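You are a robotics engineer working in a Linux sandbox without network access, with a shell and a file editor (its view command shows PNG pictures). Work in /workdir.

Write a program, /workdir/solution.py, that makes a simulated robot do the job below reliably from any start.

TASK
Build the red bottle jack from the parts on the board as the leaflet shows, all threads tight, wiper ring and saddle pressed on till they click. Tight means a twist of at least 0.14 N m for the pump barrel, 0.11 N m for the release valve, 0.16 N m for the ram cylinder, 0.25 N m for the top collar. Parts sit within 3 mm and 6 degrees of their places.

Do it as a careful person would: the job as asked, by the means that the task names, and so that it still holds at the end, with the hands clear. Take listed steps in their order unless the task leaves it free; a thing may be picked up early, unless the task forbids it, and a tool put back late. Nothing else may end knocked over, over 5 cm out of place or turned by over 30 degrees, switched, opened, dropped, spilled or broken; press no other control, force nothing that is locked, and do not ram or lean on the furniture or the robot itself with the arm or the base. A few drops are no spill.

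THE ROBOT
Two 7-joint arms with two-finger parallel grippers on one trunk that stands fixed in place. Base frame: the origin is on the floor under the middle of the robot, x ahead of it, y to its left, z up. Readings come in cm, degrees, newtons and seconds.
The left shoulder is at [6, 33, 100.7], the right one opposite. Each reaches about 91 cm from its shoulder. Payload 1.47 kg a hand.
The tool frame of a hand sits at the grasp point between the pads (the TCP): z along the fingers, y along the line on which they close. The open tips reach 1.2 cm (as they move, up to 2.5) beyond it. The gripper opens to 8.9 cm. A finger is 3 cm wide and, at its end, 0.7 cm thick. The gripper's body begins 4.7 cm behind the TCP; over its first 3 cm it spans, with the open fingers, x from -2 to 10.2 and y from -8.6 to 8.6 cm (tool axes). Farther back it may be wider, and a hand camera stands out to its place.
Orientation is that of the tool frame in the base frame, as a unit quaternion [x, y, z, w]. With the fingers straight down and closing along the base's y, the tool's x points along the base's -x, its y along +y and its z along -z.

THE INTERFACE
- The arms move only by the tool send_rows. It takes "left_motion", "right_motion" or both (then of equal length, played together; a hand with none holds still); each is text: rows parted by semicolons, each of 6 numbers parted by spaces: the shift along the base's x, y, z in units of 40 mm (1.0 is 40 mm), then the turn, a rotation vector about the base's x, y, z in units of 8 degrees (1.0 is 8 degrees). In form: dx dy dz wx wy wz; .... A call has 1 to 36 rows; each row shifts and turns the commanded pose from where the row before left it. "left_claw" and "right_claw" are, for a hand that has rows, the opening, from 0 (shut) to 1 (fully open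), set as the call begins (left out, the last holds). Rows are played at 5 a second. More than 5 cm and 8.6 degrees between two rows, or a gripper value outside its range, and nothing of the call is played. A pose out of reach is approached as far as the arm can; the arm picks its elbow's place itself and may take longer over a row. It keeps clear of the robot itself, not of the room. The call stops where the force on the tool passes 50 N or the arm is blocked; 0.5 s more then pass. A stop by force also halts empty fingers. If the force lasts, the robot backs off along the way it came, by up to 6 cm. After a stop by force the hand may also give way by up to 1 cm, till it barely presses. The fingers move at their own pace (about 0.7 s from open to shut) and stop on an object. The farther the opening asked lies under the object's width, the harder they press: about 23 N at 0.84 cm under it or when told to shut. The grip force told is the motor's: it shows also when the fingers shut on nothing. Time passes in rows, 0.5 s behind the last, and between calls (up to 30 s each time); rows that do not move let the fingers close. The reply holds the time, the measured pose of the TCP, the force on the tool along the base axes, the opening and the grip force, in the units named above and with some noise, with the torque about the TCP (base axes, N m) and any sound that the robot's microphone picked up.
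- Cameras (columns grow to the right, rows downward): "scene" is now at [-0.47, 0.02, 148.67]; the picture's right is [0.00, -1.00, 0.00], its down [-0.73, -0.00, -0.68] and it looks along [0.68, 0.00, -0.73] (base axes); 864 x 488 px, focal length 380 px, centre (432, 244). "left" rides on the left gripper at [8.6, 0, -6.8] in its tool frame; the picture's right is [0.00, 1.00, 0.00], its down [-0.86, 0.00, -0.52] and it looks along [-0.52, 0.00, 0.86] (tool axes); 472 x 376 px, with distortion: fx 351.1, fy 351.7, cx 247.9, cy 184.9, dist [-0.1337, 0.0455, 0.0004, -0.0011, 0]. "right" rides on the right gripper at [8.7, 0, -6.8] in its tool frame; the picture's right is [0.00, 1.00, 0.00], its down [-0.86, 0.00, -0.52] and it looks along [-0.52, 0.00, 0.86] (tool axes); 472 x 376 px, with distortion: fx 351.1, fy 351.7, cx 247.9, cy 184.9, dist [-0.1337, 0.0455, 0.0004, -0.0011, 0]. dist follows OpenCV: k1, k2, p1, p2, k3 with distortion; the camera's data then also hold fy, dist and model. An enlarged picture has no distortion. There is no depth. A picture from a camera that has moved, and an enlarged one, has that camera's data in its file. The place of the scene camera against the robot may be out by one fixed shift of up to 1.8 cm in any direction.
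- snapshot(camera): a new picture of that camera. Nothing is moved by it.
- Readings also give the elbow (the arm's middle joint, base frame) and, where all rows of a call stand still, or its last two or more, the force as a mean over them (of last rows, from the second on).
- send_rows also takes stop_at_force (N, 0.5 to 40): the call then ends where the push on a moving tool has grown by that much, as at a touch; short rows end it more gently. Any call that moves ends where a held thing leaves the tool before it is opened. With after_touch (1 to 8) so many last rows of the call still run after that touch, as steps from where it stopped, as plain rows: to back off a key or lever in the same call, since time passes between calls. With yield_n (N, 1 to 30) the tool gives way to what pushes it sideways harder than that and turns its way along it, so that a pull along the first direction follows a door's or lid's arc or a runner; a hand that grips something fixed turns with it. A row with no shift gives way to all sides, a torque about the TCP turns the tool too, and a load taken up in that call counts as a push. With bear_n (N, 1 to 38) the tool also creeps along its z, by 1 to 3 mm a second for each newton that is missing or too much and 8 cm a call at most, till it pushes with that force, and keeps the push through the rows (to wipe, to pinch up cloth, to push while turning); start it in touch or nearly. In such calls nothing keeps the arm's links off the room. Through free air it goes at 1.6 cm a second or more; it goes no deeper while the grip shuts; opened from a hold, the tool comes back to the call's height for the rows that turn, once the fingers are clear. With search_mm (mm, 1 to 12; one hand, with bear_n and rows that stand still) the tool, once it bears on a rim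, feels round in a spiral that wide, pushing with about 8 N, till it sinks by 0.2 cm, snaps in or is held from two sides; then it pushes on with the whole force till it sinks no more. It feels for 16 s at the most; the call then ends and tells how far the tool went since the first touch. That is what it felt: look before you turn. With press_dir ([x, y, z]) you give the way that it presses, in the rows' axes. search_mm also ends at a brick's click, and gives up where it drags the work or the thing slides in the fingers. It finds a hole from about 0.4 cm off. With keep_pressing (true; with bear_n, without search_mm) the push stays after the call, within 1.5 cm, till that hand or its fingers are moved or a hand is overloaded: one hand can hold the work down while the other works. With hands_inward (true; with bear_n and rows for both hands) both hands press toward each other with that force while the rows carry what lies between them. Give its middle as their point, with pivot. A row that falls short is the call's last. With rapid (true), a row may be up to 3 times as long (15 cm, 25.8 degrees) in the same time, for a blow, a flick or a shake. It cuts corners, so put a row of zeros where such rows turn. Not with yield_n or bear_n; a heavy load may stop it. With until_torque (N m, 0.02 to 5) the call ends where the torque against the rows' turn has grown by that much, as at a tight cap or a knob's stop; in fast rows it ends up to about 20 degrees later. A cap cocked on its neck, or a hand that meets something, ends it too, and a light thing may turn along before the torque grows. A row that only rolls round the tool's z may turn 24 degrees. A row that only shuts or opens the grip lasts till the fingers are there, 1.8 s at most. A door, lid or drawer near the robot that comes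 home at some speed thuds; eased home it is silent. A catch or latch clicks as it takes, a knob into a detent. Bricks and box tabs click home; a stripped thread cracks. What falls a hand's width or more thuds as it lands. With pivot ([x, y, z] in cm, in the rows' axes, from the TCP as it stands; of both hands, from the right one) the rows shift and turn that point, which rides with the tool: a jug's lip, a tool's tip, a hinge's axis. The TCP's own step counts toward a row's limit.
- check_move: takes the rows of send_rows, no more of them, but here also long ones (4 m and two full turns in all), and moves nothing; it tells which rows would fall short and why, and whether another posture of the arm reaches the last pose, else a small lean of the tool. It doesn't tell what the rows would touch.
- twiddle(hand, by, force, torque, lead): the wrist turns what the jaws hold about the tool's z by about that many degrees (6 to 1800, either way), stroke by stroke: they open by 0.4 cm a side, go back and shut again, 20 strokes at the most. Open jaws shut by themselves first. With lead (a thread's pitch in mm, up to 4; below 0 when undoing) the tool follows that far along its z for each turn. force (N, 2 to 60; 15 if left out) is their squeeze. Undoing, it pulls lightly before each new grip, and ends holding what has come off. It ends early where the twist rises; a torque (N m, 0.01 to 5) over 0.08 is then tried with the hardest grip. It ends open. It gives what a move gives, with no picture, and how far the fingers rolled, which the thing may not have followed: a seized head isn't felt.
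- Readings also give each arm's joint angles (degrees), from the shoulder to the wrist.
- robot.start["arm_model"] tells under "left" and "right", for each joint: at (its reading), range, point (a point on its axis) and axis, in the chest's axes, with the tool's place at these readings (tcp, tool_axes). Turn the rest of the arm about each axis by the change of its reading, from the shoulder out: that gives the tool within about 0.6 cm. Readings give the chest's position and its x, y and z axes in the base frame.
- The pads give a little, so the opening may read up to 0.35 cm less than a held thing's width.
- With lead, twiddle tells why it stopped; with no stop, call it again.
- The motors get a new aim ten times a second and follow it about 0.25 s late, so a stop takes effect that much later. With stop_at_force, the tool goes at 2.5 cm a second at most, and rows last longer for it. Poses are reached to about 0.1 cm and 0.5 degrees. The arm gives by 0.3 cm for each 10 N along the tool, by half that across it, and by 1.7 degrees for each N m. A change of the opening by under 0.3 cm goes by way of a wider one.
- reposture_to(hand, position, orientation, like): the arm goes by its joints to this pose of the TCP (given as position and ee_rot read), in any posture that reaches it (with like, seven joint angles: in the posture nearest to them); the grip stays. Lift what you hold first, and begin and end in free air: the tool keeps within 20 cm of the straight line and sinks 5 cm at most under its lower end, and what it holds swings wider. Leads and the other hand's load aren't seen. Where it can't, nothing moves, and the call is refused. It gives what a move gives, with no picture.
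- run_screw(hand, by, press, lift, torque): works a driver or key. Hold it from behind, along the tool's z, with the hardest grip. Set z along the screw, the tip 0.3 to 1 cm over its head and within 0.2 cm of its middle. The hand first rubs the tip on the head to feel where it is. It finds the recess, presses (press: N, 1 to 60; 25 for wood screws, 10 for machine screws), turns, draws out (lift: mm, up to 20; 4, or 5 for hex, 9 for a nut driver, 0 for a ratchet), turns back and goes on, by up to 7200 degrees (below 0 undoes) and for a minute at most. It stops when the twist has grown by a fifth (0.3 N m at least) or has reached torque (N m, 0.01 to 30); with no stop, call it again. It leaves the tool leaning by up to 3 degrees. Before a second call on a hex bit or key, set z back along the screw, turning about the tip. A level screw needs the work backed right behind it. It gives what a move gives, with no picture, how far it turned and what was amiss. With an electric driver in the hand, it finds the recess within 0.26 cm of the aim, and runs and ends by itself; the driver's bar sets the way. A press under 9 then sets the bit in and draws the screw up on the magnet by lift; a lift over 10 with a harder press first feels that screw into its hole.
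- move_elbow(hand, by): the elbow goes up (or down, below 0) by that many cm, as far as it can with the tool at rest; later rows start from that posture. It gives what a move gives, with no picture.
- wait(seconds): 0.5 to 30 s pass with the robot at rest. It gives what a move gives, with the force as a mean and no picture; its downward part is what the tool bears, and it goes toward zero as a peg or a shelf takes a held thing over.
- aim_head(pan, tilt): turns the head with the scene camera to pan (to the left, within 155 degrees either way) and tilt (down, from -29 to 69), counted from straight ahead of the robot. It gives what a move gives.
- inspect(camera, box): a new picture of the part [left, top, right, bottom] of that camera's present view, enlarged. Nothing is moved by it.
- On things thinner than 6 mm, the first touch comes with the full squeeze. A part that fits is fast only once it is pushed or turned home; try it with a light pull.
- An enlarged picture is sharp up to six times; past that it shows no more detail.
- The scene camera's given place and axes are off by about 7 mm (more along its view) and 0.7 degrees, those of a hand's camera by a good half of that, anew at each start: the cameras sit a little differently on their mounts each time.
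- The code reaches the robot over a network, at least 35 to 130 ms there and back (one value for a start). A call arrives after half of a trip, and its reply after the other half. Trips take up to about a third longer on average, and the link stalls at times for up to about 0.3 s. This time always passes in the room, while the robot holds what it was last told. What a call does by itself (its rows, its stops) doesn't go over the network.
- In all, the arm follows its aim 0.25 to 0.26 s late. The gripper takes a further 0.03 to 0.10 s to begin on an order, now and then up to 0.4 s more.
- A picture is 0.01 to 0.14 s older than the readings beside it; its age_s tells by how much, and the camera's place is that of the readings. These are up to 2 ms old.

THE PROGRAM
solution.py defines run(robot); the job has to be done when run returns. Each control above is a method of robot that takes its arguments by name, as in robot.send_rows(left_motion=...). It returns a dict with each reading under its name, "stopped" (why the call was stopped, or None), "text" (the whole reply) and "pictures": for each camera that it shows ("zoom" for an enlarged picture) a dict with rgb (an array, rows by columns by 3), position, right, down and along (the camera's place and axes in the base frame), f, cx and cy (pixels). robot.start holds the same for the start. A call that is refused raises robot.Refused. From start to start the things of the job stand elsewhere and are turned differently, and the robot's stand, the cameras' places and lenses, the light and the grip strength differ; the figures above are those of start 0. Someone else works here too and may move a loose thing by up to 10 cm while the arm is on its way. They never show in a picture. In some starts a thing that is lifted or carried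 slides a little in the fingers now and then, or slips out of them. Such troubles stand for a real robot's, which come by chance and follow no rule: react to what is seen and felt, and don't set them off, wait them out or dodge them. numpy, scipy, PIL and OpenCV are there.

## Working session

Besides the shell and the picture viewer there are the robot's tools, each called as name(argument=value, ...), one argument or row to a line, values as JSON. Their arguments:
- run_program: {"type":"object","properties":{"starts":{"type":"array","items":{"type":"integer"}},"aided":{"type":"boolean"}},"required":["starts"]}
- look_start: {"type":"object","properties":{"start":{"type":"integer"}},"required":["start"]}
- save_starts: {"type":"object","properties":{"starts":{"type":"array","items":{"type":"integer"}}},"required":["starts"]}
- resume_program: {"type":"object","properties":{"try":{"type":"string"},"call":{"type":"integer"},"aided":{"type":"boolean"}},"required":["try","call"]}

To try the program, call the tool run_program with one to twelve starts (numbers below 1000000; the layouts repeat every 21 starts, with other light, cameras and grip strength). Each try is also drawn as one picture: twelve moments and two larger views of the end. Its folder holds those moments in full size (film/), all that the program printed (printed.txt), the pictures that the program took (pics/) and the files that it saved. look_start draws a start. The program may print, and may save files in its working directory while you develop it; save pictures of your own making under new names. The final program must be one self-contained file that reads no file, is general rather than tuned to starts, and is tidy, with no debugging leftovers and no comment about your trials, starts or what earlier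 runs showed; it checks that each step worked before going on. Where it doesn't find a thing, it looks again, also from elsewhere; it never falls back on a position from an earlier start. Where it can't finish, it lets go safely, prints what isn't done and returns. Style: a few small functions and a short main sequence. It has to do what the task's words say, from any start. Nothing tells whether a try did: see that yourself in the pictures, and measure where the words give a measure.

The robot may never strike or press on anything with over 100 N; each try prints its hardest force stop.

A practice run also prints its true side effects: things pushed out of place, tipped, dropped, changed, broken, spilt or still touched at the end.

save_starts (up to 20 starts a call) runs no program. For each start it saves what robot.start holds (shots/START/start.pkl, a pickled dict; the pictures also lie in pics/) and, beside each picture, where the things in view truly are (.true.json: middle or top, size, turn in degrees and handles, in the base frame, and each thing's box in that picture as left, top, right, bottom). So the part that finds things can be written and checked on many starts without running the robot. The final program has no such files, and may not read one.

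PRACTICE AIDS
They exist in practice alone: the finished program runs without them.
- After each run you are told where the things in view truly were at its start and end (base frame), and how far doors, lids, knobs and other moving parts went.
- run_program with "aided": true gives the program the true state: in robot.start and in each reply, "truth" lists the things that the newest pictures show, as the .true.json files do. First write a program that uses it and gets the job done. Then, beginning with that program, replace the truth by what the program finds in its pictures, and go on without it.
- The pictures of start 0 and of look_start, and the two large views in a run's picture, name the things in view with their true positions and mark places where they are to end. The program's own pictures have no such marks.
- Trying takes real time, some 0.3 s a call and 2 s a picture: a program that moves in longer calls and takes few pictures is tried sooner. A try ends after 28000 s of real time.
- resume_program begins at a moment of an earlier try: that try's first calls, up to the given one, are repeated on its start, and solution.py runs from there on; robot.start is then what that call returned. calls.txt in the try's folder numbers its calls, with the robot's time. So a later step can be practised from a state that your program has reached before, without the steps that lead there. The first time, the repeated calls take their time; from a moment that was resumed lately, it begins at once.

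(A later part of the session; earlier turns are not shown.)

```bash
cd /workdir/dev; cat build.sh devtools.py chaos.py fake.py tours.py sub.py ovl.py
```

```text
#!/bin/bash
# build.sh final | dev | <main file> [python settings]
cd /workdir/dev
if [ "$1" = final ]; then cat src/*.py | grep -v '# DEV$' > ../solution.py
elif [ "$1" = dev ]; then cat src/*.py > ../solution.py
else (cat src/*.py; echo "STATE,FIRST,LAST=None,0,11"; echo "$2"; cat $1) > ../solution.py; fi
python -c "import ast;ast.parse(open('/workdir/solution.py').read())"; wc -l ../solution.py
import pickle, time, os, re, sys, traceback
np.set_printoptions(suppress=True, precision=2, linewidth=200)
BASES={0:(57,4),5:(57,4),1:(62,-1),17:(62,-1),2:(62,9),7:(62,9),3:(67,-11),4:(67,-11),16:(67,-11),6:(67,-1),8:(62,-6),9:(67,4),12:(67,4),19:(67,4),10:(62,4),13:(62,4),15:(62,4),11:(57,-1),14:(62,-11),20:(67,9),18:(48.08,53.74)}
def true_board(s): return shift(*BASES[s%21],87.4)@turn(z=45*(s%21==18))
INRUN='_start' in os.path.basename(os.getcwd())
DEV={'truth':{},'calls':0,'n':0,'site':None,'t':0}
def fmt(a): return ' '.join(re.sub(r'\s+',' ',str(round(float(v),2) if isinstance(v,(float,np.floating)) else v)) for v in a)
def trace(*a):
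    if INRUN: open('trace.txt','a').write(fmt(a)+'\n')
    else: print(fmt(a),flush=True)
def extra(r): return [l[:200] for l in r['text'].split('\n') if not l.startswith(('left_','right_','time','chest','head pan','left joints','right joints','stops so far'))]
class Spy:
    def __init__(s,robot): s.r=robot;s.start=robot.start;s.Refused=robot.Refused
    def __getattr__(s,n):
        def call(**k):
            DEV['calls']+=1;short={a:(f"{v.count(';')+1}r" if a.endswith('motion') else v) for a,v in k.items()}
            try: r=getattr(s.r,n)(**k)
            except s.Refused as e:
                open('log.txt','a').write(f"{DEV['calls']} {n} {short} REFUSED {e}\n");raise
            if 'truth' in r and r.get('pictures'): DEV['truth'].update({t['name']:dict(t,call=DEV['calls']) for t in r['truth']})
            h='left' if 'left_motion' in k or k.get('hand')=='left' else 'right';DEV['t']=r.get('time',DEV['t'])
            more=[r.get(f'{h}_{w}') for w in('position','wrist_force','torque','gripper_width','joint angles')] if f'{h}_position' in r else ''
            open('log.txt','a').write(f"{DEV['calls']} t{DEV['t']} {n} {short} {more} {extra(r) if n not in('inspect','snapshot') else ''}\n")
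            if 'sound' in r['text'] or 'heard' in r['text']: trace('  SOUND',DEV['calls'],extra(r))
            return r
        return call
def truth_of(part):
    t=DEV['truth'].get(part.name)
    if not t or t['call']<DEV['calls']-3: return None
    return carry(DEV['site'].from_robot,[t['centre']])[0],t['tilt'],t['yaw']
def true(site,part):
    if not DEV['truth']: return ''
    site.robot.snapshot(camera='scene');t=truth_of(part)
    if t is None:
        site.robot.snapshot(camera='left');site.robot.snapshot(camera='right');t=truth_of(part)
    return 'TRUE none' if t is None else fmt(['TRUE',t[0]-[0,0,part.height/2],t[1],t[2]])
def overlay(views,pieces,pose,others=(),size=300):
    c=carry(pose,[np.mean([p.pose[:3,3] for p in pieces],0)])[0];zs=[p.pose[2,3]+k*p.half[2] for p in pieces for k in(-1,1)];half=max(np.ptp(zs)/2,*[p.size.max() for p in pieces])*1.1+1.1;c=carry(pose,[[0,0,(max(zs)+min(zs))/2]])[0];out=[]
    for v in views:
        q=v.pixels(c);k=half*v.focal[0]/length(v.eye-c);src=cv2.GaussianBlur(v.rgb,(0,0),.8*k/size) if k>size*.8 else v.rgb
        M=np.array([[2*k/size,0,q[0]-k],[0,2*k/size,q[1]-k]]);im=cv2.warpAffine(src,M,(size,size),flags=cv2.INTER_CUBIC|cv2.WARP_INVERSE_MAP)
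        P,_=visible_edges(pieces,pose,v,others,half/14)
        for u in (v.pixels(carry(pose,P))-q+k)*size/2/k: cv2.circle(im,tuple(int(x) for x in (u*8).clip(-1e5,1e5)),7,(0,255,0),-1,cv2.LINE_AA,3)
        out.append(im)
    return out
def note(tag,part,pose,views,*more):
    DEV['n']+=1;t=truth_of(part)
    trace(f"  #{DEV['n']} {tag}",''.join(v.camera[0] for v in views),*more,'tilt',angle_between(pose[:3,2],UP),*(['ERR',part.middle(pose)-t[0],t[1]] if t else []))
    if INRUN and views:
        os.makedirs('ov',exist_ok=True);site=DEV['site'];out=overlay(views,part.pieces,pose,site.solids(part))
        im=np.hstack((out+[0*out[0]]*3)[:max(3,min(len(out),6))]);cv2.putText(im,f"{DEV['n']} {tag}",(4,14),0,.5,(255,255,0),1)
        cv2.imwrite(f"ov/{DEV['n']:03}_{tag}.jpg",im[...,::-1])
        light=[]
        for v in views:
            d={k:x for k,x in v.__dict__.items() if k not in('tones','colours','unblocked','rgb','blockers')}
            d['jpg']=cv2.imencode('.jpg',v.rgb,[cv2.IMWRITE_JPEG_QUALITY,95])[1];d['blockers']=[b.__dict__ for b in v.blockers];light.append(d)
        pickle.dump(dict(part=part.name,pose=pose,views=light,others=[b.__dict__ for b in site.solids(part)],truth=t,arms=[(a.pose,a.opening,a.held if a.part else None) for a in site.arms],old=site.poses.get(part)),open(f"ov/{DEV['n']:03}_{tag}.pkl",'wb'))
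import resource
def usage(): r=resource.getrusage(resource.RUSAGE_SELF);return f'cpu {r.ru_utime+r.ru_stime:.0f}s rss {r.ru_maxrss//1024}MB'
def start_number(): return int(os.getcwd().split('_start')[1])
KEEP=('from_robot','mounts','board_colours','clutter')
def save_state(site,k):
    d={a:getattr(site,a) for a in KEEP};d['clutter']=d['clutter'].astype('f2');d['leaflet']=[b.__dict__ for b in site.leaflet];d['poses']=[site.poses.get(p) for p in PARTS]
    if k and os.path.exists('state0.pkl'): d['clutter']=os.path.abspath('state0.pkl')
    pickle.dump(d,open(f'state{k}.pkl','wb'));trace('STATE',k,'call',DEV['calls'],'t',DEV['t'],usage())
def solid_from(d):
    b=Solid.__new__(Solid);b.__dict__.update(d);return b
def load_state(site,f):
    d=pickle.load(open(f,'rb'))
    if isinstance(d['clutter'],str): d['clutter']=pickle.load(open(d['clutter'],'rb'))['clutter']
    for a in KEEP: setattr(site,a,d[a])
    site.clutter=site.clutter.astype('f4');site.leaflet=[solid_from(b) for b in d['leaflet']]
    for p,q in zip(PARTS,d['poses']): site.poses[p]=q
    site.fitted=PARTS[:int(re.findall(r'\d+',f)[-1])] if 'runs' in f else []
    for a in site.arms: a.from_robot=site.from_robot
DROPS={}
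_follow=Arm.follow
def follow(self,poses,wary=False):
    k=PARTS.index(self.part) if self.part else None;todo=DROP.get(start_number(),[])
    if k in todo and np.ndim(wary):
        todo.remove(k);n=min(len(poses)-1,int(np.random.default_rng(start_number()*20+k).integers(4,10)))
        _follow(self,poses[:n+1],wary[:n]);trace('  CHAOS drop',self.part.name,self.foot)
        self.rest(opening=self.width+1.5);self.rest(5);self.rest(opening=0)
        raise Trouble('chaos')
    return _follow(self,poses,wary)
Arm.follow=follow
_rise=rise
def rise(site,arm):
    _rise(site,arm);todo=DROP.get(start_number(),[])
    if -PARTS.index(arm.part) in todo and PARTS.index(arm.part):
        todo.remove(-PARTS.index(arm.part));f=arm.foot
        arm.go(shift(*f+[3.5,0,0])@turn(y=20)@shift(*-f)@arm.pose,step=1);trace('  CHAOS topple',arm.part.name,arm.foot)
        arm.rest(opening=arm.width+1.5);arm.rest(5);arm.rest(opening=0)
        raise Trouble('chaos')
from off import *
class FakeRobot:
    def __init__(s,n): s.start=pickle.load(open(f'/workdir/shots/{n}/start.pkl','rb'))
def setpose(arm,pose,w=None):
    p=inverse(arm.from_robot)@pose;arm.reply=dict(arm.reply)
    arm.reply[arm.name+'_position']=p[:3,3];arm.reply[arm.name+'_ee_rot']=Rotation.from_matrix(p[:3,:3]).as_quat()
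    if w is not None: arm.reply[arm.name+'_gripper_width']=w
def true_poses(s,site):
    G=pickle.load(open(f'/workdir/dev/data/g{s}.pkl','rb'))[0];TR=pickle.load(open(f'/workdir/dev/data/s{s}.pkl','rb'))[2];T=inverse(true_board(s))
    for p in PARTS:
        t=TR[p.name];c=carry(T,[t['centre']])[0];g=G[p.name];tilt=t['tilt']
        if p.reversible and tilt>135: tilt=180-tilt
        site.poses[p]=shift(*c)@turn(*unit(lean_to(g[:3,2]))*tilt)@turn(z=90*(not p.round))@shift(0,0,-p.height/2)
def fake_site(s):
    site=Site(FakeRobot(s));site.from_robot=inverse(true_board(s))
    for a in site.arms: a.from_robot=site.from_robot;setpose(a,a.parking_pose(np.zeros(3)))
    true_poses(s,site);f=f'/workdir/dev/data/c{s}.pkl'
    if not os.path.exists(f):
        views=load(s)[0][1:]
        q,L=best((fit(LEAFLET,shift(x,y),views,[],(2,2,1,.5,.3,.2),1,LEVEL) for x in(-4,-1) for y in range(50,61,3)))
        site.leaflet=[q.at(L) for q in LEAFLET];site.map_clutter(views);pickle.dump((L,site.heights,site.clutter.astype('f2'),None),open(f,'wb'))
    L,site.heights,c,_=pickle.load(open(f,'rb'));site.clutter=c.astype('f4');site.leaflet=[q.at(L) for q in LEAFLET]
    return site
if __name__=='__main__':
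    for s in map(int,sys.argv[1:]): fake_site(s)
def run_site(run,k):
    s=int(run.split('start')[1])%21;site=Site(FakeRobot(s));load_state(site,f'/workdir/runs/{run}/state{k}.pkl')
    site.poses={p:q for p,q in site.poses.items() if q is not None}
    for a in site.arms: setpose(a,a.parking_pose(np.zeros(3)))
    return site
def pitch(m): return int(round(np.degrees(np.arctan2(-m.grip[0,2],-m.grip[2,2]))))
from fake import *
import json
from PIL import Image
def run_tours(run,k=0):
    site=run_site(run,k);L=[l.split(' ',3) for l in open(f'/workdir/runs/{run}/log.txt')]
    return site,L
def pic(site,run,n,cam):
    f=sorted(glob.glob(f'/workdir/runs/{run}/pics/*.png'),key=lambda f:int(os.path.basename(f).split('_')[0]))[n+3];p=json.load(open(f[:-3]+'json'));p['rgb']=np.array(Image.open(f).convert('RGB'))
    v=View(cam,p);v.pose=site.from_robot@v.given@site.mounts[cam];v.board_colour=site.board_colours[cam]
    C=np.eye(4);C[:3]=np.transpose([[0,1,0],[-.8561,0,-.5168],LENS_AXIS,LENS])
    if cam!='scene': v.blockers=[q.at(site.from_robot@v.given@inverse(C)) for q in hand_solids(8.89)[:8]]
    return v
def tours(run,site,offset=0):
    P=[(int(l.split()[0]),l.split()[2],re.search("camera': '(\\w+)",l)[1]) for l in open(f'/workdir/runs/{run}/log.txt') if "'camera'" in l];out=[]
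    for i in range(len(P)-3):
        if [p[1:] for p in P[i:i+3]]==[('inspect','scene')]*3 and P[i+2][0]==P[i][0]+2:
            j=i+3
            while j<len(P) and P[j][0]==P[j-1][0]+1: j+=1
            while j<len(P) and P[j][1]=='snapshot': j+=1
            out.append([pic(site,run,n,P[n][2]) for n in range(i,j)])
    return out
def sub(f,a,b):
    f='/workdir/dev/'+f;s=open(f).read(); assert s.count(a)>=1,(f,a); open(f,'w').write(s.replace(a,b))
def subdef(f,name,new):
    import re
    f='/workdir/dev/'+f;s=open(f).read();m=re.search(r'^( *)def '+name+r'\(.*?\n(?=\n*(?:(?!\1 )\S|\1\S|\Z))',s,re.S|re.M);assert m,name
    open(f,'w').write(s[:m.start()]+new.strip('\n')+'\n'+s[m.end():] if new.strip() else s[:m.start()]+s[m.end():].lstrip('\n'))
from off import *
def loadov(f):
    d=pickle.load(open(f,'rb'));views=[]
    for v in d['views']:
        w=View.__new__(View);w.__dict__.update(v);w.rgb=cv2.imdecode(v['jpg'],1);w.blockers=[solid_from(b) for b in v['blockers']];views.append(w)
    d['views']=views;d['others']=[solid_from(b) for b in d['others']];d['part']=PN[d['part']];return d
def ov(run,n): return loadov(glob.glob(f'/workdir/runs/{run}/ov/{n:03}_*.pkl')[0])
```

```bash
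cd /workdir/runs/022_start43; grep -n "STATE 9" trace.txt; sed -n '/STATE 9/,$p' trace.txt | head -60 | cut -c1-260
```

```text
163:STATE 9 call 1086 t 1570.3 cpu 129s rss 445MB
STATE 9 call 1086 t 1570.3 cpu 129s rss 445MB
 #52 still slr 1.21 tilt 0.0 ERR [ 0.02 -0.03 0.06] 0
wiper ring right pitch -10.0 w 3.2 4.29 True t 1570.3 call 1089
 #53 take slr 1.16 [-0. -0.03 0. ] tilt 0.0 ERR [ 0.02 -0.05 0.05] 0
 shut 3.15 [ 0.4 0.8 -0.5] 26.3
 #54 held slr 0.66 [0. 0. 0.] -0.0 tilt 0.04 ERR [-0.07 -0.06 -0.08] 2
 entered False [ 0.07 -0.06 15.81] [ 0.9 0.1 -0.7]
 lowered [ 0.06 0.01 14.75] [-0.3 -0.4 1.2] TRUE [ 0.12 0.03 14.75] 2 -172.0
 SOUND 1116 ['heard: snap']
 press 8 [ 0. -0.04 14.63] [-4. -3.8 10.1] ['heard: snap']
 #55 seated slr 1.18 [ 0.03 -0.02 0.04] tilt 0.0 ERR [ 0.02 -0.05 -0.04] 0
STATE 10 call 1126 t 1624.9 cpu 132s rss 445MB
 #56 still slr 1.07 tilt 0.0 ERR [-0. -0.04 0.05] 0
saddle right pitch -10.0 w 3.0 2.74 True t 1624.9 call 1129
 #57 take slr 0.97 [ 0. -0.02 0. ] tilt 0.0 ERR [ 0.02 -0.05 0.05] 0
 shut 2.94 [-0.8 -0.7 -0.5] 27.7
 #58 held slr 0.64 [ 0.03 0.01 -0.29] -0.0 tilt 0.03 ERR [-0.02 -0.04 0.12] 1
 entered False [ 0.07 -0.05 15.74] [ 0.9 0.4 -0.9]
 lowered [ 0.06 0. 15.17] [-1. -0.7 2.2] TRUE [ 0.12 0.03 15.05] 1 -120.0
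 press 8 [ 0.05 0.03 15.08] [-0.3 -0.6 6.2] []
 press 12 [ 0.06 0.03 15.07] [-0.6 -0.9 10.2] []
 SOUND 1167 ['heard: pop']
 press 16 [ 0.1 0.04 15.07] [-3.6 -2.9 15.8] ['heard: pop']
 press 20 [ 0.16 0.07 15.03] [-3.4 -2.6 18.4] []
 #59 still slr 1.15 tilt 0.0 ERR [-0.02 -0.01 -0. ] 0
saddle right pitch -10.0 w 3.0 2.75 True t 1693.8 call 1178
 #60 take slr 1.17 [-0.06 -0.06 0. ] tilt 1.27 ERR [-0.05 -0.02 -0.02] 0
 shut 3.01 [ 0.4 -0.1 -0.3] 27.0
 #61 held slr 0.62 [0. 0. 0.] -0.0 tilt 0.46 ERR [ 0.05 -0.07 0.05] 0
 entered True [ 0. -0.02 16.17] [ 2.5 -0.6 -4.4]
 searched [ 0.04 0.07 15.05] [-0.2 -0.3 -0.4] ['the right tool went since the first touch: [0.11, 0.1, 0.0]', 'stopped in row 10 (right hand): it sank and bears again, or is held from two sides; the commanded pose is now the measured one']
 lowered [ 0.04 0.07 15.05] [-0.2 -0.3 -0.4] TRUE [ 0.12 0.03 15.05] 0 -149.0
 press 8 [ 0.05 0.08 15.05] [-1. -0.1 3.5] []
 press 12 [ 0.08 0.08 15.05] [-0.9 -0.7 7.1] []
 press 16 [ 0.09 0.09 15.04] [-2.3 -2. 11.5] []
 press 20 [ 0.12 0.11 15.03] [-3.1 -2.7 15.1] []
 #62 still slr 1.12 tilt 0.0 ERR [0.01 0.02 0.02] 0
saddle right pitch -10.0 w 3.0 2.75 True t 1746.1 call 1215
 #63 take slr 1.18 [-0.13 -0.06 0. ] tilt 0.67 ERR [-0.04 0.01 -0.02] 0
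 shut 3.02 [-0.3 0.5 1.4] 27.0
 #64 held slr 0.62 [0. 0. 0.] -0.0 tilt 0.17 ERR [ 0. -0.02 0.12] 0
 entered False [-0.03 -0.03 15.7 ] [ 0.1 1.7 -5.4]
 lowered [ 0.03 -0.04 15.13] [-0.3 3.4 -2.9] TRUE [ 0.02 -0.07 15.05] 0 -150.0
 press 8 [ 0.04 -0.04 15.12] [-0.7 2.3 4.2] []
 press 12 [ 0.09 -0.01 15.11] [-1.6 1.2 8.2] []
 press 16 [ 0.12 0. 15.12] [-2. 2.2 10.3] []
 press 20 [ 0.13 0. 15.11] [-3.9 1.1 13.3] []
 #65 still slr 1.16 tilt 0.0 ERR [-0. -0.06 0.01] 0
saddle right pitch -10.0 w 3.0 2.75 True t 1803.1 call 1260
 #66 take slr 1.18 [-0. 0.01 0. ] tilt 1.16 ERR [-0.01 -0.03 0.05] 0
 shut 2.99 [-0.4 1. 0.4] 26.8
 #67 held slr 0.63 [0. 0. 0.] -0.0 tilt 0.53 ERR [ 0.06 -0.03 0.09] 1
 entered True [ 0.02 -0.04 16.53] [ 3.2 1.3 -5.3]
 searched [ 0.05 -0.04 15.13] [ 0.9 0.4 -1.7] ['the right tool went since the first touch: [0.1, -0.01, -1.4]', 'stopped in row 10 (right hand): it sank and bears again, or is held from two sides; the commanded pose is now the measured one']
 lowered [ 0.05 -0.04 15.13] [ 0.9 0.4 -1.7] TRUE [ 0.02 -0.07 15.05] 1 -180.0
 press 8 [ 0.07 -0.04 15.12] [ 1.2 -0.8 2.6] []
 press 12 [ 0.11 -0. 15.12] [ 0.3 -0.5 8.1] []
 press 16 [ 0.16 0.06 15.11] [-0.3 -1.3 9.9] []
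 press 20 [ 0.14 0.13 15.1 ] [-0.8 -0.9 14.6] []
 #68 still slr 1.16 tilt 0.0 ERR [0.02 0.01 0.01] 0
```

```bash
cd /workdir/runs; grep -h -E "SOUND" 02[0-2]_*/trace.txt | sed -E 's/.*heard:([^\x27]*).*/\1/' | sort | uniq -c | sort -rn | head -20; grep -l "pop" */trace.txt; grep -h -B3 -A3 "pop" */trace.txt | cut -c1-260 | head -60
```

```text
     28  snap
     16  thud
      1  thud, thud
      1  pop
015_start11/trace.txt
019_start23/trace.txt
022_start43/trace.txt
 press 20 14.62 [ 0. -2.4 19.4] []
 press 27 14.34 [-2.6 -2.9 26.4] []
 press 35 14.34 [-2.8 -3.2 33.2] []
 SOUND 169 ['heard: pop']
 end TRUE [ 0.1 0. 14.65] 0 -47.0
 #8 locate slr 1.21 14.66 tilt 0.0 ERR [0.03 0.06 0.01] 0
STATE 10 call 180 t 968.7
--
 #64 held slr 0.5 0.54 [-0.05 -0. 0.08] -9.9 tilt 0.21 ERR [-0.01 0.07 -0.02] 0
 entered False [ 0.07 0.04 15.83] [-0.2 -0.3 -0.1]
 SOUND 1186 ['heard: snap', "stopped in row 4 (left hand): the force on the tool changed by as much as was asked; the commanded pose now lies on the row's line, as far along as the tool got"]
 SOUND 1187 ['the left tool went since the first touch: [0.04, 0.08, -0.01]', 'heard: pop']
 pushed [ 0.09 0.01 15.3 ] [-1.3 -0. 9. ] ['the left tool went since the first touch: [0.04, 0.08, -0.01]', 'heard: pop']
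 lowered [ 0.09 0.01 15.3 ] [-1.3 -0. 9. ] TRUE [ 0.1 0.07 15.09] 0 165.0
 press 8 [ 0.12 0. 15.3 ] [-1.9 -1.6 7.7] []
 press 12 [ 0.14 -0.03 15.3 ] [-2.5 -0.5 12.6] []
--
 lowered [ 0.06 0. 15.17] [-1. -0.7 2.2] TRUE [ 0.12 0.03 15.05] 1 -120.0
 press 8 [ 0.05 0.03 15.08] [-0.3 -0.6 6.2] []
 press 12 [ 0.06 0.03 15.07] [-0.6 -0.9 10.2] []
 SOUND 1167 ['heard: pop']
 press 16 [ 0.1 0.04 15.07] [-3.6 -2.9 15.8] ['heard: pop']
 press 20 [ 0.16 0.07 15.03] [-3.4 -2.6 18.4] []
 #59 still slr 1.15 tilt 0.0 ERR [-0.02 -0.01 -0. ] 0
saddle right pitch -10.0 w 3.0 2.75 True t 1693.8 call 1178
```

```bash
cd /workdir/runs/022_start43; awk '$1>=1156 && $1<=1210' log.txt | grep -v inspect | sed -E "s/, \[[-0-9., ]{30,}\]\]/]/; s/the commanded pose.*//; s/right_motion/m/" | cut -c1-250; ls; tail -25 printed.txt | cut -c1-250
```

```text
1156 t1665.5 send_rows {'m': '1r', 'stop_at_force': 6} [[61.65, -1.32, 107.88], [0.1, -0.5, -1.0], [-0.02, 0.02, -0.02], 2.94] []
1157 t1666.4 send_rows {'m': '1r', 'stop_at_force': 6} [[61.65, -1.3, 107.93], [0.1, 0.7, -0.3], [0.01, 0.0, 0.01], 2.94] []
1158 t1667.2 send_rows {'m': '1r', 'stop_at_force': 6} [[61.54, -1.14, 107.95], [0.5, -0.7, -0.7], [-0.02, -0.01, -0.01], 2.94] []
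1159 t1668.0 send_rows {'m': '1r', 'stop_at_force': 6} [[61.66, -1.27, 107.93], [1.0, -1.4, -0.6], [-0.03, 0.02, 0.01], 2.94] []
1160 t1668.8 send_rows {'m': '1r', 'stop_at_force': 6} [[61.55, -1.15, 107.91], [0.2, 0.1, 0.1], [0.04, 0.0, 0.01], 2.94] []
1161 t1669.6 send_rows {'m': '1r', 'stop_at_force': 6} [[61.56, -1.31, 107.95], [0.8, -0.7, 0.1], [-0.02, 0.0, -0.02], 2.94] []
1162 t1672.0 send_rows {'m': '9r', 'stop_at_force': 3} [[61.66, -1.27, 107.1], [0.9, 0.4, -0.9], [0.0, -0.01, 0.0], 2.94] []
1163 t1673.4 send_rows {'m': '3r', 'stop_at_force': 6} [[61.64, -1.21, 106.53], [-1.0, -0.7, 2.2], [-0.02, -0.02, -0.02], 2.94] []
1164 t1673.4 snapshot {'camera': 'scene'}  
1165 t1675.7 send_rows {'m': '8r', 'bear_n': 8, 'press_dir': [0, 0, -1]} [[61.63, -1.19, 106.44], [-0.3, -0.6, 6.2], [0.1, -0.04, -0.01], 2.94] []
1166 t1677.9 send_rows {'m': '8r', 'bear_n': 12, 'press_dir': [0, 0, -1]} [[61.63, -1.19, 106.43], [-0.6, -0.9, 10.2], [0.1, -0.06, -0.01], 2.94] []
1167 t1680.1 send_rows {'m': '8r', 'bear_n': 16, 'press_dir': [0, 0, -1]} [[61.65, -1.18, 106.43], [-3.6, -2.9, 15.8], [0.04, -0.03, 0.02], 2.94] ['heard: pop']
1168 t1682.3 send_rows {'m': '8r', 'bear_n': 20, 'press_dir': [0, 0, -1]} [[61.68, -1.16, 106.39], [-3.4, -2.6, 18.4], [0.08, -0.06, -0.02], 2.94] []
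1169 t1684.2 send_rows {'m': '1r', 'right_claw': 0.4382022471910112} [[61.67, -1.17, 106.38], [0.0, 0.8, 0.8], [-0.04, -0.04, 0.0], 3.89] []
1170 t1685.4 send_rows {'m': '2r'} [[61.47, -1.18, 106.96], [-0.4, 0.2, -0.1], [-0.01, 0.02, 0.0], 3.89] []
1171 t1686.3 send_rows {'m': '1r'} [[61.73, -1.25, 108.79], [0.6, -0.2, 0.7], [-0.03, -0.03, -0.01], 3.89] []
1172 t1686.3 check_move {'m': '24r'}  ['every row is in reach']
1173 t1689.6 send_rows {'m': '12r'} [[49.86, -18.32, 113.76], [1.0, -0.7, 0.0], [0.01, 0.0, 0.02], 3.84] []
1174 t1692.6 send_rows {'m': '12r'} [[37.89, -34.91, 118.9], [-0.7, -0.4, 0.0], [0.01, 0.03, -0.01], 3.87] []
1175 t1693.8 send_rows {'m': '1r', 'right_claw': 1.0} [[37.9, -34.89, 118.9], [-0.4, 0.4, -0.4], [0.04, -0.02, 0.05], 8.86] []
1179 t1696.6 send_rows {'m': '1r', 'right_claw': 0.4382022471910112} [[37.9, -34.89, 118.9], [0.5, -0.7, 0.3], [0.01, 0.02, 0.03], 3.91] []
1180 t1696.6 check_move {'m': '28r'}  ['every row is in reach']
1181 t1700.2 send_rows {'m': '14r'} [[50.14, -18.21, 113.88], [0.1, -0.6, -0.6], [0.02, 0.03, -0.03], 3.91] []
1182 t1703.7 send_rows {'m': '14r'} [[61.88, -1.46, 108.87], [0.7, 0.6, -1.1], [0.0, -0.01, 0.0], 3.91] []
1183 t1704.5 send_rows {'m': '1r'} [[61.88, -1.48, 108.82], [-0.1, -1.3, 0.3], [0.02, 0.03, 0.01], 3.91] []
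1187 t1705.9 send_rows {'m': '1r', 'stop_at_force': 6} [[61.73, -1.33, 108.67], [0.4, 0.0, 1.2], [-0.03, -0.02, 0.0], 3.91] []
1188 t1708.3 send_rows {'m': '9r', 'stop_at_force': 5} [[61.97, -1.36, 106.02], [0.3, -0.6, 0.0], [-0.01, -0.01, -0.04], 3.91] []
1189 t1709.1 send_rows {'m': '1r', 'stop_at_force': 6} [[61.76, -1.36, 106.08], [0.0, -0.2, -0.7], [0.02, 0.0, -0.02], 3.91] []
1190 t1710.1 send_rows {'m': '1r', 'right_claw': 0.0} [[61.8, -1.33, 106.11], [0.4, -0.1, -0.3], [0.0, -0.01, 0.01], 3.01] []
1191 t1711.9 send_rows {'m': '6r', 'stop_at_force': 10} [[61.68, -1.36, 108.48], [1.5, -0.1, -6.3], [-0.04, -0.08, 0.02], 3.01] []
1192 t1711.9 check_move {'m': '8r'}  ['every row is in reach']
1193 t1714.4 send_rows {'m': '8r'} [[61.67, -1.15, 109.72], [1.9, -1.4, -5.1], [-0.25, -0.07, -0.03], 3.01] []
1194 t1715.2 send_rows {'m': '1r'} [[61.71, -1.12, 109.69], [0.3, -2.2, -3.2], [-0.23, 0.0, -0.03], 3.01] []
1198 t1719.2 send_rows {'m': '7r', 'stop_at_force': 4} [[61.64, -1.18, 107.62], [0.2, -1.0, -3.9], [-0.21, -0.11, -0.01], 3.01] []
1199 t1720.6 send_rows {'m': '8r', 'stop_at_force': 3} [[61.64, -1.23, 107.25], [2.5, -0.6, -4.4], [-0.11, -0.11, 0.01], 3.01] ["stopped in row 4 (right hand): the force on the tool changed by as much as was asked; 
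1200 t1725.6 send_rows {'m': '10r', 'bear_n': 6, 'press_dir': [0, 0, -1], 'search_mm': 3} [[61.71, -1.12, 106.13], [-0.2, -0.3, -0.4], [-0.06, 0.0, 0.02], 3.01] ['the right tool went since the first touch: [0.11, 0.1, 0.0]', 'stopped in row 10 (right
1201 t1725.6 snapshot {'camera': 'scene'}  
1202 t1727.9 send_rows {'m': '8r', 'bear_n': 8, 'press_dir': [0, 0, -1]} [[61.7, -1.12, 106.13], [-1.0, -0.1, 3.5], [-0.06, 0.0, -0.05], 3.01] []
1203 t1730.2 send_rows {'m': '8r', 'bear_n': 12, 'press_dir': [0, 0, -1]} [[61.72, -1.13, 106.13], [-0.9, -0.7, 7.1], [-0.11, -0.04, 0.0], 3.01] []
1204 t1732.4 send_rows {'m': '8r', 'bear_n': 16, 'press_dir': [0, 0, -1]} [[61.72, -1.13, 106.12], [-2.3, -2.0, 11.5], [-0.14, 0.01, -0.04], 3.01] []
1205 t1734.6 send_rows {'m': '8r', 'bear_n': 20, 'press_dir': [0, 0, -1]} [[61.73, -1.13, 106.11], [-3.1, -2.7, 15.1], [-0.08, 0.05, -0.01], 3.01] []
1206 t1736.4 send_rows {'m': '1r', 'right_claw': 0.43932584269662917} [[61.72, -1.13, 106.13], [0.0, -0.2, -1.2], [0.0, -0.02, -0.03], 3.87] []
1207 t1737.6 send_rows {'m': '2r'} [[61.76, -1.15, 107.2], [-0.3, -0.4, -0.1], [0.01, -0.01, -0.01], 3.87] []
1208 t1738.4 send_rows {'m': '1r'} [[61.67, -1.11, 108.57], [0.6, -0.6, 0.7], [0.01, 0.01, 0.03], 3.87] []
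1209 t1738.4 check_move {'m': '24r'}  ['every row is in reach']
1210 t1741.9 send_rows {'m': '12r'} [[49.88, -18.28, 113.68], [-0.1, 0.1, 0.1], [-0.01, 0.01, 0.0], 3.87] []
calls.txt
film
film.png
log.txt
ov
pics
printed.txt
solution.py
state0.pkl
state1.pkl
state10.pkl
state2.pkl
state3.pkl
state4.pkl
state5.pkl
state6.pkl
state7.pkl
state8.pkl
state9.pkl
trace.txt
The check valve is fitted.
The pump barrel is fitted.
The pump plunger is fitted.
The release valve is fitted.
The ram cylinder is fitted.
The tank seal is fitted.
Trying again, as the left arm finds no way to its goal.
The oil tank is fitted.
The ram is fitted.
Trying again, as chaos.
The top collar slipped out of the fingers.
The top collar is fitted.
The wiper ring is fitted.
Stopped, as the saddle could not be fitted. Not fitted: saddle
```

```bash
cd /workdir/runs; for d in 019_* 02[0-2]_*; do echo $d; sed -n '/STATE 9/,$p' $d/trace.txt | grep -E "press|SOUND|lowered|pitch" | head -12 | cut -c1-120; done 2>/dev/null | grep -v "^ SOUND.*snap'\]$" | cut -c1-90 | head -150
```

```text
019_start23
wiper ring left pitch -0.0 3.93 True t 1448.2 call 989
 lowered [ 0.04 -0.03 14.86] [-0. 1.9 2.7] TRUE [ 0. -0.13 14.79] 0 -40.0
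 press 8 [ 0.02 0.06 14.78] [-0.1 4.2 8.4] ['heard: snap']
saddle left pitch -10.0 2.77 True t 1494.7 call 1031
saddle left pitch -10.0 2.82 True t 1653.2 call 1159
 SOUND 1186 ['heard: snap', "stopped in row 4 (left hand): the force on the tool changed b
 SOUND 1187 ['the left tool went since the first touch: [0.04, 0.08, -0.01]', 'heard: pop'
 lowered [ 0.09 0.01 15.3 ] [-1.3 -0. 9. ] TRUE [ 0.1 0.07 15.09] 0 165.0
 press 8 [ 0.12 0. 15.3 ] [-1.9 -1.6 7.7] []
 press 12 [ 0.14 -0.03 15.3 ] [-2.5 -0.5 12.6] []
 press 16 [ 0.17 -0.05 15.29] [-3.2 0.3 14. ] []
019_start24
019_start26
wiper ring left pitch -0.0 3.97 True t 1460.1 call 1006
 SOUND 1030 ['the left tool went since the first touch: [-0.01, 0.08, -1.28]', 'heard: sna
 lowered [ 0. 0.08 14.73] [0.8 0.7 0.5] TRUE [-0.01 0.05 14.84] 0 138.0
saddle right pitch -10.0 2.74 True t 1509.1 call 1043
 lowered [-0.04 0.01 15.15] [-0.2 1.1 2.6] TRUE [-0.01 -0.05 15.14] 0 5.0
 press 8 [ 0. 0.01 15.07] [0.7 0.6 8.1] ['heard: snap']
019_start34
019_start37
019_start39
020_start21
wiper ring left pitch -0.0 w 3.2 3.9 True t 1425.6 call 906
 SOUND 931 ['the left tool went since the first touch: [-0.04, 0.09, -1.39]', 'heard: snap
 lowered [ 0.03 0.07 14.73] [-0.8 0.4 0.6] TRUE [-0.03 0.02 14.77] 0 -48.0
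saddle right pitch -80.0 w 3.0 4.79 True t 1474.7 call 944
 SOUND 971 ['the right tool went since the first touch: [-0.04, -0.07, -1.02]', 'heard: sn
 lowered [-0.01 -0.04 15.13] [-0.3 -0.2 -0.6] TRUE [-0.03 0.02 15.07] 0 -48.0
020_start23
020_start24
wiper ring right pitch -10.0 w 3.2 4.3 True t 1524.1 call 1022
 lowered [ 0.04 -0.01 14.85] [0.4 0.5 1.9] TRUE [-0. 0.03 14.78] 1 11.0
 press 8 [ 0.05 0.02 14.75] [-2.1 -1.1 8.6] ['heard: snap']
saddle right pitch -20.0 w 3.0 2.88 True t 1573.4 call 1061
 lowered [-0. 0.03 15.14] [ 0.2 -0.7 0.9] TRUE [-0. 0.03 15.18] 1 -58.0
 press 8 [ 0.04 0.04 15.04] [-1.8 -0.7 8.4] ['heard: snap']
020_start31
020_start34
wiper ring left pitch -10.0 w 3.2 4.28 True t 2054.2 call 1350
 lowered [-0. 0.05 14.75] [ 0.6 -1.8 2.7] TRUE [ 0.01 -0.02 14.7 ] 0 -66.0
saddle right pitch 30.0 w 3.0 3.57 True t 2109.4 call 1396
 lowered [-0.01 -0.02 15.2 ] [ 0.5 -0.1 1.6] TRUE [-0.09 -0.02 15.2 ] 1 -57.0
 press 8 [ 0.07 -0.03 15.1 ] [ 0.8 -1. 7.9] ['heard: snap']
020_start37
wiper ring right pitch -10.0 w 3.2 4.3 True t 1888.2 call 1175
 lowered [ 0.04 0.01 14.78] [3.1 2.5 1.4] TRUE [ 0.01 0.02 14.8 ] 0 27.0
saddle left pitch 120.0 w 3.0 7.91 False t 1939.3 call 1216
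saddle left pitch -90.0 w 3.0 7.12 True t 2033.0 call 1273
 lowered [ 0.13 0.07 15.53] [-0.4 0.5 -0.4] TRUE [ 0.21 0.02 16.5 ] 164 108.0
 press 8 [ 0.14 -0. 15.51] [1.1 1.5 7.5] []
 press 12 [ 0.16 -0.02 15.45] [ 0.2 1.1 11.7] []
 press 16 [ 0.14 0.05 15.08] [-1.1 2.9 15.8] []
 press 20 [ 0.14 0.03 15.09] [-2.2 3.8 19.2] []
saddle right pitch -10.0 w 3.0 2.75 True t 2136.1 call 1337
 lowered [ 0.04 0.01 15.53] [-1.2 0.2 1. ] TRUE [-0.29 -0.08 16.3 ] 180 120.0
020_start39
wiper ring left pitch -0.0 w 3.2 3.9 True t 1496.5 call 1006
 SOUND 1039 ['the left tool went since the first touch: [0.06, -0.01, -0.08]', 'heard: sna
 lowered [ 0.03 -0.02 14.71] [ 0.42 -0.57 1.1 ] TRUE [ 0.03 -0.08 14.77] 0 -171.0
saddle left pitch 120.0 w 3.0 8.53 False t 1557.4 call 1052
saddle left pitch 30.0 w 3.0 4.04 True t 1668.1 call 1115
 lowered [-0.02 0.06 15.06] [ 0. 0. -0.7] TRUE [-0.04 -0.15 15.17] 1 93.0
 press 8 [-0.01 0.11 14.92] [ 0.14 -0.71 6.6 ] ['heard: snap']
021_start22
021_start27
wiper ring left pitch -20.0 w 3.2 4.46 True t 1717.0 call 1253
 lowered [-0.01 -0.02 14.77] [-0. 0.7 3. ] TRUE [ 0.05 0.03 14.76] 0 -30.0
 press 8 [ 0.05 0.04 14.66] [-2.2 2.5 9.1] ['heard: snap']
saddle left pitch -20.0 w 3.0 2.88 True t 1776.9 call 1303
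 lowered [-0.01 -0.04 15.14] [0.2 3.3 2.4] TRUE [ 0.05 -0.07 15.16] 1 65.0
 press 8 [ 0.04 0.01 15.04] [-2.1 3.8 8.2] ['heard: snap']
021_start28
wiper ring left pitch -0.0 w 3.2 3.97 True t 1477.5 call 951
 SOUND 968 ['heard: thud']
wiper ring left pitch -0.0 w 3.2 4.06 True t 1520.2 call 980
 lowered [-0.02 -0.01 14.74] [1.3 0. 0.7] TRUE [-0.04 -0. 14.82] 0 -114.0
saddle right pitch 30.0 w 3.0 3.51 True t 1764.1 call 1180
 SOUND 1209 ['the right tool went since the first touch: [0.08, 0.09, -1.02]', 'heard: sna
 lowered [ 0.11 0.1 15.11] [-0.4 -1.4 -0.3] TRUE [ 0.06 0.1 15.12] 0 -68.0
021_start29
021_start33
021_start38
wiper ring right pitch -10.0 w 3.2 4.29 True t 2002.5 call 1381
 SOUND 1398 ['heard: thud', 'stopped in row 10 (right hand): the held thing left the tool;
wiper ring right pitch 20.0 w 3.2 4.55 True t 2181.8 call 1530
 lowered [ 0.07 -0.01 14.75] [-0.5 -0.7 2.6] TRUE [ 0.11 0.02 14.72] 180 25.0
 press 8 [ 0.07 -0. 14.75] [-0.1 0.5 6.6] []
 press 12 [ 0.08 0. 14.73] [-2.2 0.1 13.6] []
 press 16 [ 0.1 0.02 14.72] [-1.5 -0.4 14.7] []
 press 20 [ 0.13 0.04 14.67] [-3.3 -2.5 17.5] []
wiper ring left pitch 20.0 w 3.2 4.87 True t 2262.8 call 1576
 lowered [ 0.03 -0.01 14.65] [-0.6 0.2 -0.1] TRUE [ 0.01 0.02 14.82] 179 25.0
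 press 8 [ 0.04 -0.02 14.64] [-1.3 0.3 8.9] []
 press 12 [ 0.07 -0.04 14.62] [-1.6 1.9 12.7] []
021_start41
wiper ring left pitch -10.0 w 3.2 4.47 True t 2132.1 call 1511
 lowered [ 0.02 -0.04 14.76] [ 0.7 -1.3 2.9] TRUE [-0. -0.07 14.85] 0 52.0
saddle left pitch -10.0 w 3.0 2.75 True t 2185.4 call 1553
 lowered [ 0.02 0.02 15.17] [ 0.3 -0.1 1.4] TRUE [-0. 0.03 15.25] 1 64.0
 press 8 [ 0.03 -0.05 15.03] [0.5 0.2 6.8] ['heard: snap']
022_start25
wiper ring right pitch -10.0 w 3.2 4.3 True t 2378.1 call 1607
 SOUND 1638 ['the right tool went since the first touch: [0.0, -0.06, -1.37]', 'heard: sna
 lowered [-0. -0.01 14.75] [ 2.4 0.8 -1.1] TRUE [-0.01 0.04 14.8 ] 0 10.0
saddle right pitch -20.0 w 3.0 2.88 True t 2435.3 call 1652
 lowered [ 0.04 0.05 15.19] [-0.8 -0.2 2.3] TRUE [ 0.09 0.04 15.1 ] 0 -46.0
 press 8 [ 0.07 0.02 15.08] [-1.2 -0.5 6.4] ['heard: snap']
022_start30
wiper ring left pitch -20.0 w 3.2 4.46 True t 1717.3 call 1181
 SOUND 1200 ['heard: thud']
wiper ring right pitch 30.0 w 3.2 4.83 True t 1945.5 call 1355
 lowered [ 0.02 -0.04 14.75] [0.2 1.3 1.2] TRUE [ 0.04 0.02 14.78] 0 -73.0
saddle left pitch -20.0 w 3.0 2.88 True t 2012.5 call 1401
 lowered [-0.01 0.01 15.06] [ 0.1 -0.1 0.9] TRUE [ 0.04 -0.08 15.08] 0 179.0
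022_start32
022_start36
wiper ring left pitch -10.0 w 3.2 4.28 True t 1466.6 call 1022
 lowered [ 0.02 -0.07 14.82] [0. 0.4 1.2] TRUE [ 0.01 -0.04 14.78] 1 175.0
 press 8 [ 0.05 -0.04 14.7 ] [-0.2 0.3 7. ] ['heard: snap']
saddle right pitch -10.0 w 3.0 2.79 True t 1520.5 call 1063
 lowered [ 0.02 -0.05 15.3 ] [-0.1 0.2 3.5] TRUE [ 0.01 -0.04 15.08] 0 -46.0
 press 8 [ 0.09 -0.02 15.22] [-0.2 0.2 8.1] ['heard: snap']
022_start40
wiper ring left pitch -20.0 w 3.2 4.46 True t 1545.1 call 1086
 SOUND 1117 ['the left tool went since the first touch: [0.08, -0.01, -1.34]', 'heard: sna
 lowered [ 0.07 -0.06 14.78] [-0. 0.1 1.1] TRUE [ 0.08 -0.04 14.65] 0 -180.0
saddle left pitch -10.0 w 3.0 2.84 True t 1600.5 call 1131
 lowered [-0.02 -0.06 15.23] [0.3 0.6 2.8] TRUE [-0.02 -0.04 15.15] 0 -49.0
 press 8 [ 0.01 -0.07 15.12] [ 0.9 -0.3 6.2] ['heard: snap']
022_start43
wiper ring right pitch -10.0 w 3.2 4.29 True t 1570.3 call 1089
 lowered [ 0.06 0.01 14.75] [-0.3 -0.4 1.2] TRUE [ 0.12 0.03 14.75] 2 -172.0
 press 8 [ 0. -0.04 14.63] [-4. -3.8 10.1] ['heard: snap']
saddle right pitch -10.0 w 3.0 2.74 True t 1624.9 call 1129
 lowered [ 0.06 0. 15.17] [-1. -0.7 2.2] TRUE [ 0.12 0.03 15.05] 1 -120.0
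 press 8 [ 0.05 0.03 15.08] [-0.3 -0.6 6.2] []
 press 12 [ 0.06 0.03 15.07] [-0.6 -0.9 10.2] []
 SOUND 1167 ['heard: pop']
 press 16 [ 0.1 0.04 15.07] [-3.6 -2.9 15.8] ['heard: pop']
 press 20 [ 0.16 0.07 15.03] [-3.4 -2.6 18.4] []
saddle right pitch -10.0 w 3.0 2.75 True t 1693.8 call 1178
022_start54
wiper ring left pitch -20.0 w 3.2 4.46 True t 2312.7 call 1526
 lowered [ 0.03 0.05 14.82] [0.9 0.5 2.1] TRUE [ 0.03 0.01 14.79] 1 -35.0
 press 8 [ 0.09 0.03 14.71] [1.7 0.1 9.1] ['heard: snap']
saddle right pitch -75.0 w 3.0 4.59 True t 2366.5 call 1566
 lowered [ 0.07 0.07 15.11] [ 0.8 -0.4 2.7] TRUE [ 0.03 0.11 15.09] 0 174.0
 press 8 [ 0.07 0.05 15.04] [ 0.3 -0.8 6.2] ['heard: snap']
```

```bash
cd /workdir/runs; f() { grep -v -E "inspect|snapshot" | sed -E "s/, \[[-0-9., ]{30,}\]\]/]/; s/the commanded pose.*//; s/(right|left)_motion/m/; s/send_rows //" | cut -c1-230; }; awk '$1>=156 && $1<=172' 015_start11/log.txt | f; echo; awk '$1>=1184 && $1<=1196' 019_start23/log.txt | f; sed -n '/heard: pop/,$p' 019_start23/trace.txt | cut -c1-130 | head -24;  sed -n '/heard: pop/,$p' 015_start11/trace.txt | cut -c1-130 | head -14; grep -n -E " 16(7|8|9)[0-9]\.[0-9]" 022_start43/calls.txt | cut -c1-150
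```

```text
156 t935.3 {'m': '1r', 'stop_at_force': 6} [[56.98, -1.09, 106.75], [-0.8, -0.8, 0.7], [0.01, -0.02, 0.0], 3.21] []
157 t936.1 {'m': '1r', 'stop_at_force': 6} [[57.0, -0.97, 106.77], [-0.4, 1.1, -0.1], [-0.01, -0.03, 0.02], 3.21] []
158 t937.1 {'m': '1r', 'stop_at_force': 6} [[56.86, -0.96, 106.64], [-0.6, -0.5, -0.9], [0.0, 0.01, -0.02], 3.21] []
159 t937.9 {'m': '1r', 'stop_at_force': 6} [[57.01, -0.96, 106.77], [-0.1, 0.1, -0.2], [0.04, 0.03, -0.01], 3.21] []
160 t938.7 {'m': '1r', 'stop_at_force': 6} [[56.92, -1.06, 106.74], [-0.2, 0.3, 0.7], [-0.02, -0.01, 0.0], 3.21] []
161 t941.0 {'m': '9r', 'stop_at_force': 3} [[56.96, -0.95, 106.0], [1.0, -0.4, -0.6], [-0.03, -0.04, -0.01], 3.21] []
162 t942.6 {'m': '5r', 'stop_at_force': 6} [[57.01, -0.98, 104.96], [0.8, 0.3, 1.8], [0.01, -0.01, 0.01], 3.21] ['heard: snap']
164 t944.8 {'m': '8r', 'bear_n': 8, 'press_dir': [0, 0, -1]} [[57.0, -0.99, 104.94], [2.4, -0.2, 7.6], [-0.02, -0.01, 0.02], 3.21] []
165 t947.0 {'m': '8r', 'bear_n': 14, 'press_dir': [0, 0, -1]} [[57.01, -0.99, 104.93], [-2.5, -1.0, 13.7], [-0.05, 0.03, 0.02], 3.21] []
166 t949.1 {'m': '8r', 'bear_n': 20, 'press_dir': [0, 0, -1]} [[57.01, -1.01, 104.86], [0.0, -2.4, 19.4], [-0.07, -0.02, 0.03], 3.21] []
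167 t951.3 {'m': '8r', 'bear_n': 27, 'press_dir': [0, 0, -1]} [[57.02, -0.99, 104.58], [-2.6, -2.9, 26.4], [-0.22, 0.15, 0.08], 3.21] []
168 t953.5 {'m': '8r', 'bear_n': 35, 'press_dir': [0, 0, -1]} [[57.02, -0.98, 104.58], [-2.8, -3.2, 33.2], [-0.53, 0.27, 0.04], 3.21] []
169 t955.1 {'m': '2r', 'right_claw': 0.4606741573033708} [[57.06, -0.96, 104.5], [-0.3, 0.3, 0.7], [-0.03, -0.01, -0.02], 4.09] ['heard: pop']
170 t956.1 {'m': '2r'} [[57.09, -1.02, 104.45], [2.1, -0.2, 10.2], [-0.01, -0.01, 0.04], 4.16] []
171 t956.1 check_move {'m': '36r'}  ['every row is in reach']
172 t959.3 {'m': '12r'} [[51.97, -8.68, 111.67], [0.9, -0.2, -0.2], [-0.03, 0.01, 0.0], 4.09] []

1184 t1695.3 {'m': '1r', 'stop_at_force': 6} [[61.34, 9.67, 107.48], [0.2, 0.0, -1.5], [0.0, 0.05, -0.01], 2.98] []
1185 t1697.6 {'m': '8r', 'stop_at_force': 3} [[61.4, 9.75, 106.76], [-0.2, -0.3, -0.1], [-0.02, 0.0, 0.01], 2.98] []
1186 t1699.4 {'m': '4r', 'stop_at_force': 6} [[61.3, 9.7, 106.26], [-0.4, 0.3, 0.4], [-0.06, 0.0, 0.02], 2.98] ['heard: snap', "stopped in row 4 (left hand): the force on the tool changed by as much as was asked; 
1187 t1716.6 {'m': '10r', 'bear_n': 8, 'press_dir': [0, 0, -1], 'search_mm': 2} [[61.41, 9.75, 106.22], [-1.3, 0.0, 9.0], [-0.12, 0.01, 0.0], 2.98] ['the left tool went since the first touch: [0.04, 0.08, -0.01]', 'heard: pop']
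1189 t1719.0 {'m': '8r', 'bear_n': 8, 'press_dir': [0, 0, -1]} [[61.43, 9.73, 106.22], [-1.9, -1.6, 7.7], [-0.03, -0.01, -0.03], 2.98] []
1190 t1721.3 {'m': '8r', 'bear_n': 12, 'press_dir': [0, 0, -1]} [[61.44, 9.7, 106.22], [-2.5, -0.5, 12.6], [-0.13, 0.06, -0.03], 2.98] []
1191 t1723.5 {'m': '8r', 'bear_n': 16, 'press_dir': [0, 0, -1]} [[61.44, 9.7, 106.2], [-3.2, 0.3, 14.0], [-0.07, -0.02, -0.01], 2.98] []
1192 t1725.8 {'m': '8r', 'bear_n': 20, 'press_dir': [0, 0, -1]} [[61.44, 9.69, 106.17], [-6.1, 1.0, 19.4], [-0.17, -0.01, -0.01], 2.98] []
1193 t1727.5 {'m': '2r', 'left_claw': 0.4382022471910112} [[61.53, 9.71, 106.19], [0.7, 0.4, -0.8], [0.0, 0.0, 0.0], 3.83] []
1194 t1728.7 {'m': '2r'} [[61.4, 9.76, 107.16], [-0.5, 0.4, -0.5], [0.01, -0.01, 0.01], 3.83] []
1195 t1729.7 {'m': '1r'} [[61.48, 9.73, 108.84], [0.3, 0.9, -0.2], [-0.02, 0.01, -0.01], 3.83] []
1196 t1729.7 check_move {'m': '28r'}  ['every row is in reach']
 SOUND 1187 ['the left tool went since the first touch: [0.04, 0.08, -0.01]', 'heard: pop']
 pushed [ 0.09 0.01 15.3 ] [-1.3 -0. 9. ] ['the left tool went since the first touch: [0.04, 0.08, -0.01]', 'heard: pop']
 lowered [ 0.09 0.01 15.3 ] [-1.3 -0. 9. ] TRUE [ 0.1 0.07 15.09] 0 165.0
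 press 8 [ 0.12 0. 15.3 ] [-1.9 -1.6 7.7] []
 press 12 [ 0.14 -0.03 15.3 ] [-2.5 -0.5 12.6] []
 press 16 [ 0.17 -0.05 15.29] [-3.2 0.3 14. ] []
 press 20 [ 0.18 -0.06 15.26] [-6.1 1. 19.4] []
saddle left pitch -0.0 2.71 True t 1738.1 call 1199
 shut 2.97 [1.2 0.2 0.4] 27.7
 press 8 [ 0.21 -0.21 15.23] [-1. -0.1 8.7] []
 press 12 [ 0.19 -0.23 15.24] [-0.2 0.6 11.7] []
 press 16 [ 0.27 -0.22 15.21] [-3.6 1.9 17.6] []
 press 20 [ 0.29 -0.24 15.08] [-1.9 1.2 19.8] []
 #65 still slr 0.46 tilt 0.0 ERR [-0.01 -0.01 -0.11] 0
 #66 examine slr 0.45 tilt 0.0 ERR [-0.01 -0.01 -0.1 ] 0
 #67 around slrlll 0.68 tilt 0.0
 #68 examine slr 0.17 tilt 180.0 ERR [ 13.25 28.39 -16.82] 0
 #69 around slrlll 0.32 tilt 180.0 ERR [ 12.83 28.41 -16.47] 0
 #70 examine sl 0.08 tilt 111.38 ERR [ -3.94 -36.81 -15.84] 0
 #71 around slrrr 0.09 tilt 90.0
 #72 examine sl 0.25 tilt 0.0 ERR [-18.73 -38.92 -17.13] 0
 #73 around slrrr 0.41 tilt 0.0
 #74 still sl 0.38 tilt 0.0 ERR [-18.64 -38.21 -17.35] 0
 #75 examine sl 0.36 tilt 0.0 ERR [-18.62 -38.36 -17.37] 0
 SOUND 169 ['heard: pop']
 end TRUE [ 0.1 0. 14.65] 0 -47.0
 #8 locate slr 1.21 14.66 tilt 0.0 ERR [0.03 0.06 0.01] 0
STATE 10 call 180 t 968.7
 #9 locate slr 0.96 -1.33 tilt 0.0 ERR [-0.04 0.02 0.12] 0
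saddle right pitch -0.0 2.77 True t 968.7
 #10 take slr 0.57 [0.01 0.03 0. ] tilt 0.0 ERR [-0.03 0.05 0.12] 0
 shut 2.95 [-0.5 0.6 0.1]
 shares 0.58 0.57
 #11 held slr 0.58 [ 0.01 -0. 0.13] -0.0 tilt 0.26 ERR [-0.02 -0.01 -0.03] 0
 entered False [-0.03 -0.03 15.79] [ 3.2 0.9 -0.4]
 lowered False [ 0.04 0.07 15.05] [0.3 0.3 3.2] TRUE [ 0. 0. 15.05] 1 166.0
 SOUND 214 ['heard: snap']
 press 8 14.95 [ 0.9 -0.2 6.4] ['heard: snap']
1162:1162 1672.0 s send_rows
1163:1163 1673.4 s send_rows
1164:1164 1673.5 s snapshot
1165:1165 1675.7 s send_rows
1166:1166 1677.9 s send_rows
1167:1167 1680.1 s send_rows
1168:1168 1682.3 s send_rows
1169:1169 1684.2 s send_rows
1170:1170 1685.4 s send_rows
1171:1171 1686.3 s send_rows
1172:1172 1686.6 s check_move
1173:1173 1689.6 s send_rows
1174:1174 1692.6 s send_rows
1175:1175 1693.8 s send_rows
1176:1176 1694.0 s inspect
1177:1177 1694.1 s inspect
1178:1178 1694.2 s inspect
1179:1179 1696.6 s send_rows
1180:1180 1696.8 s check_move
```

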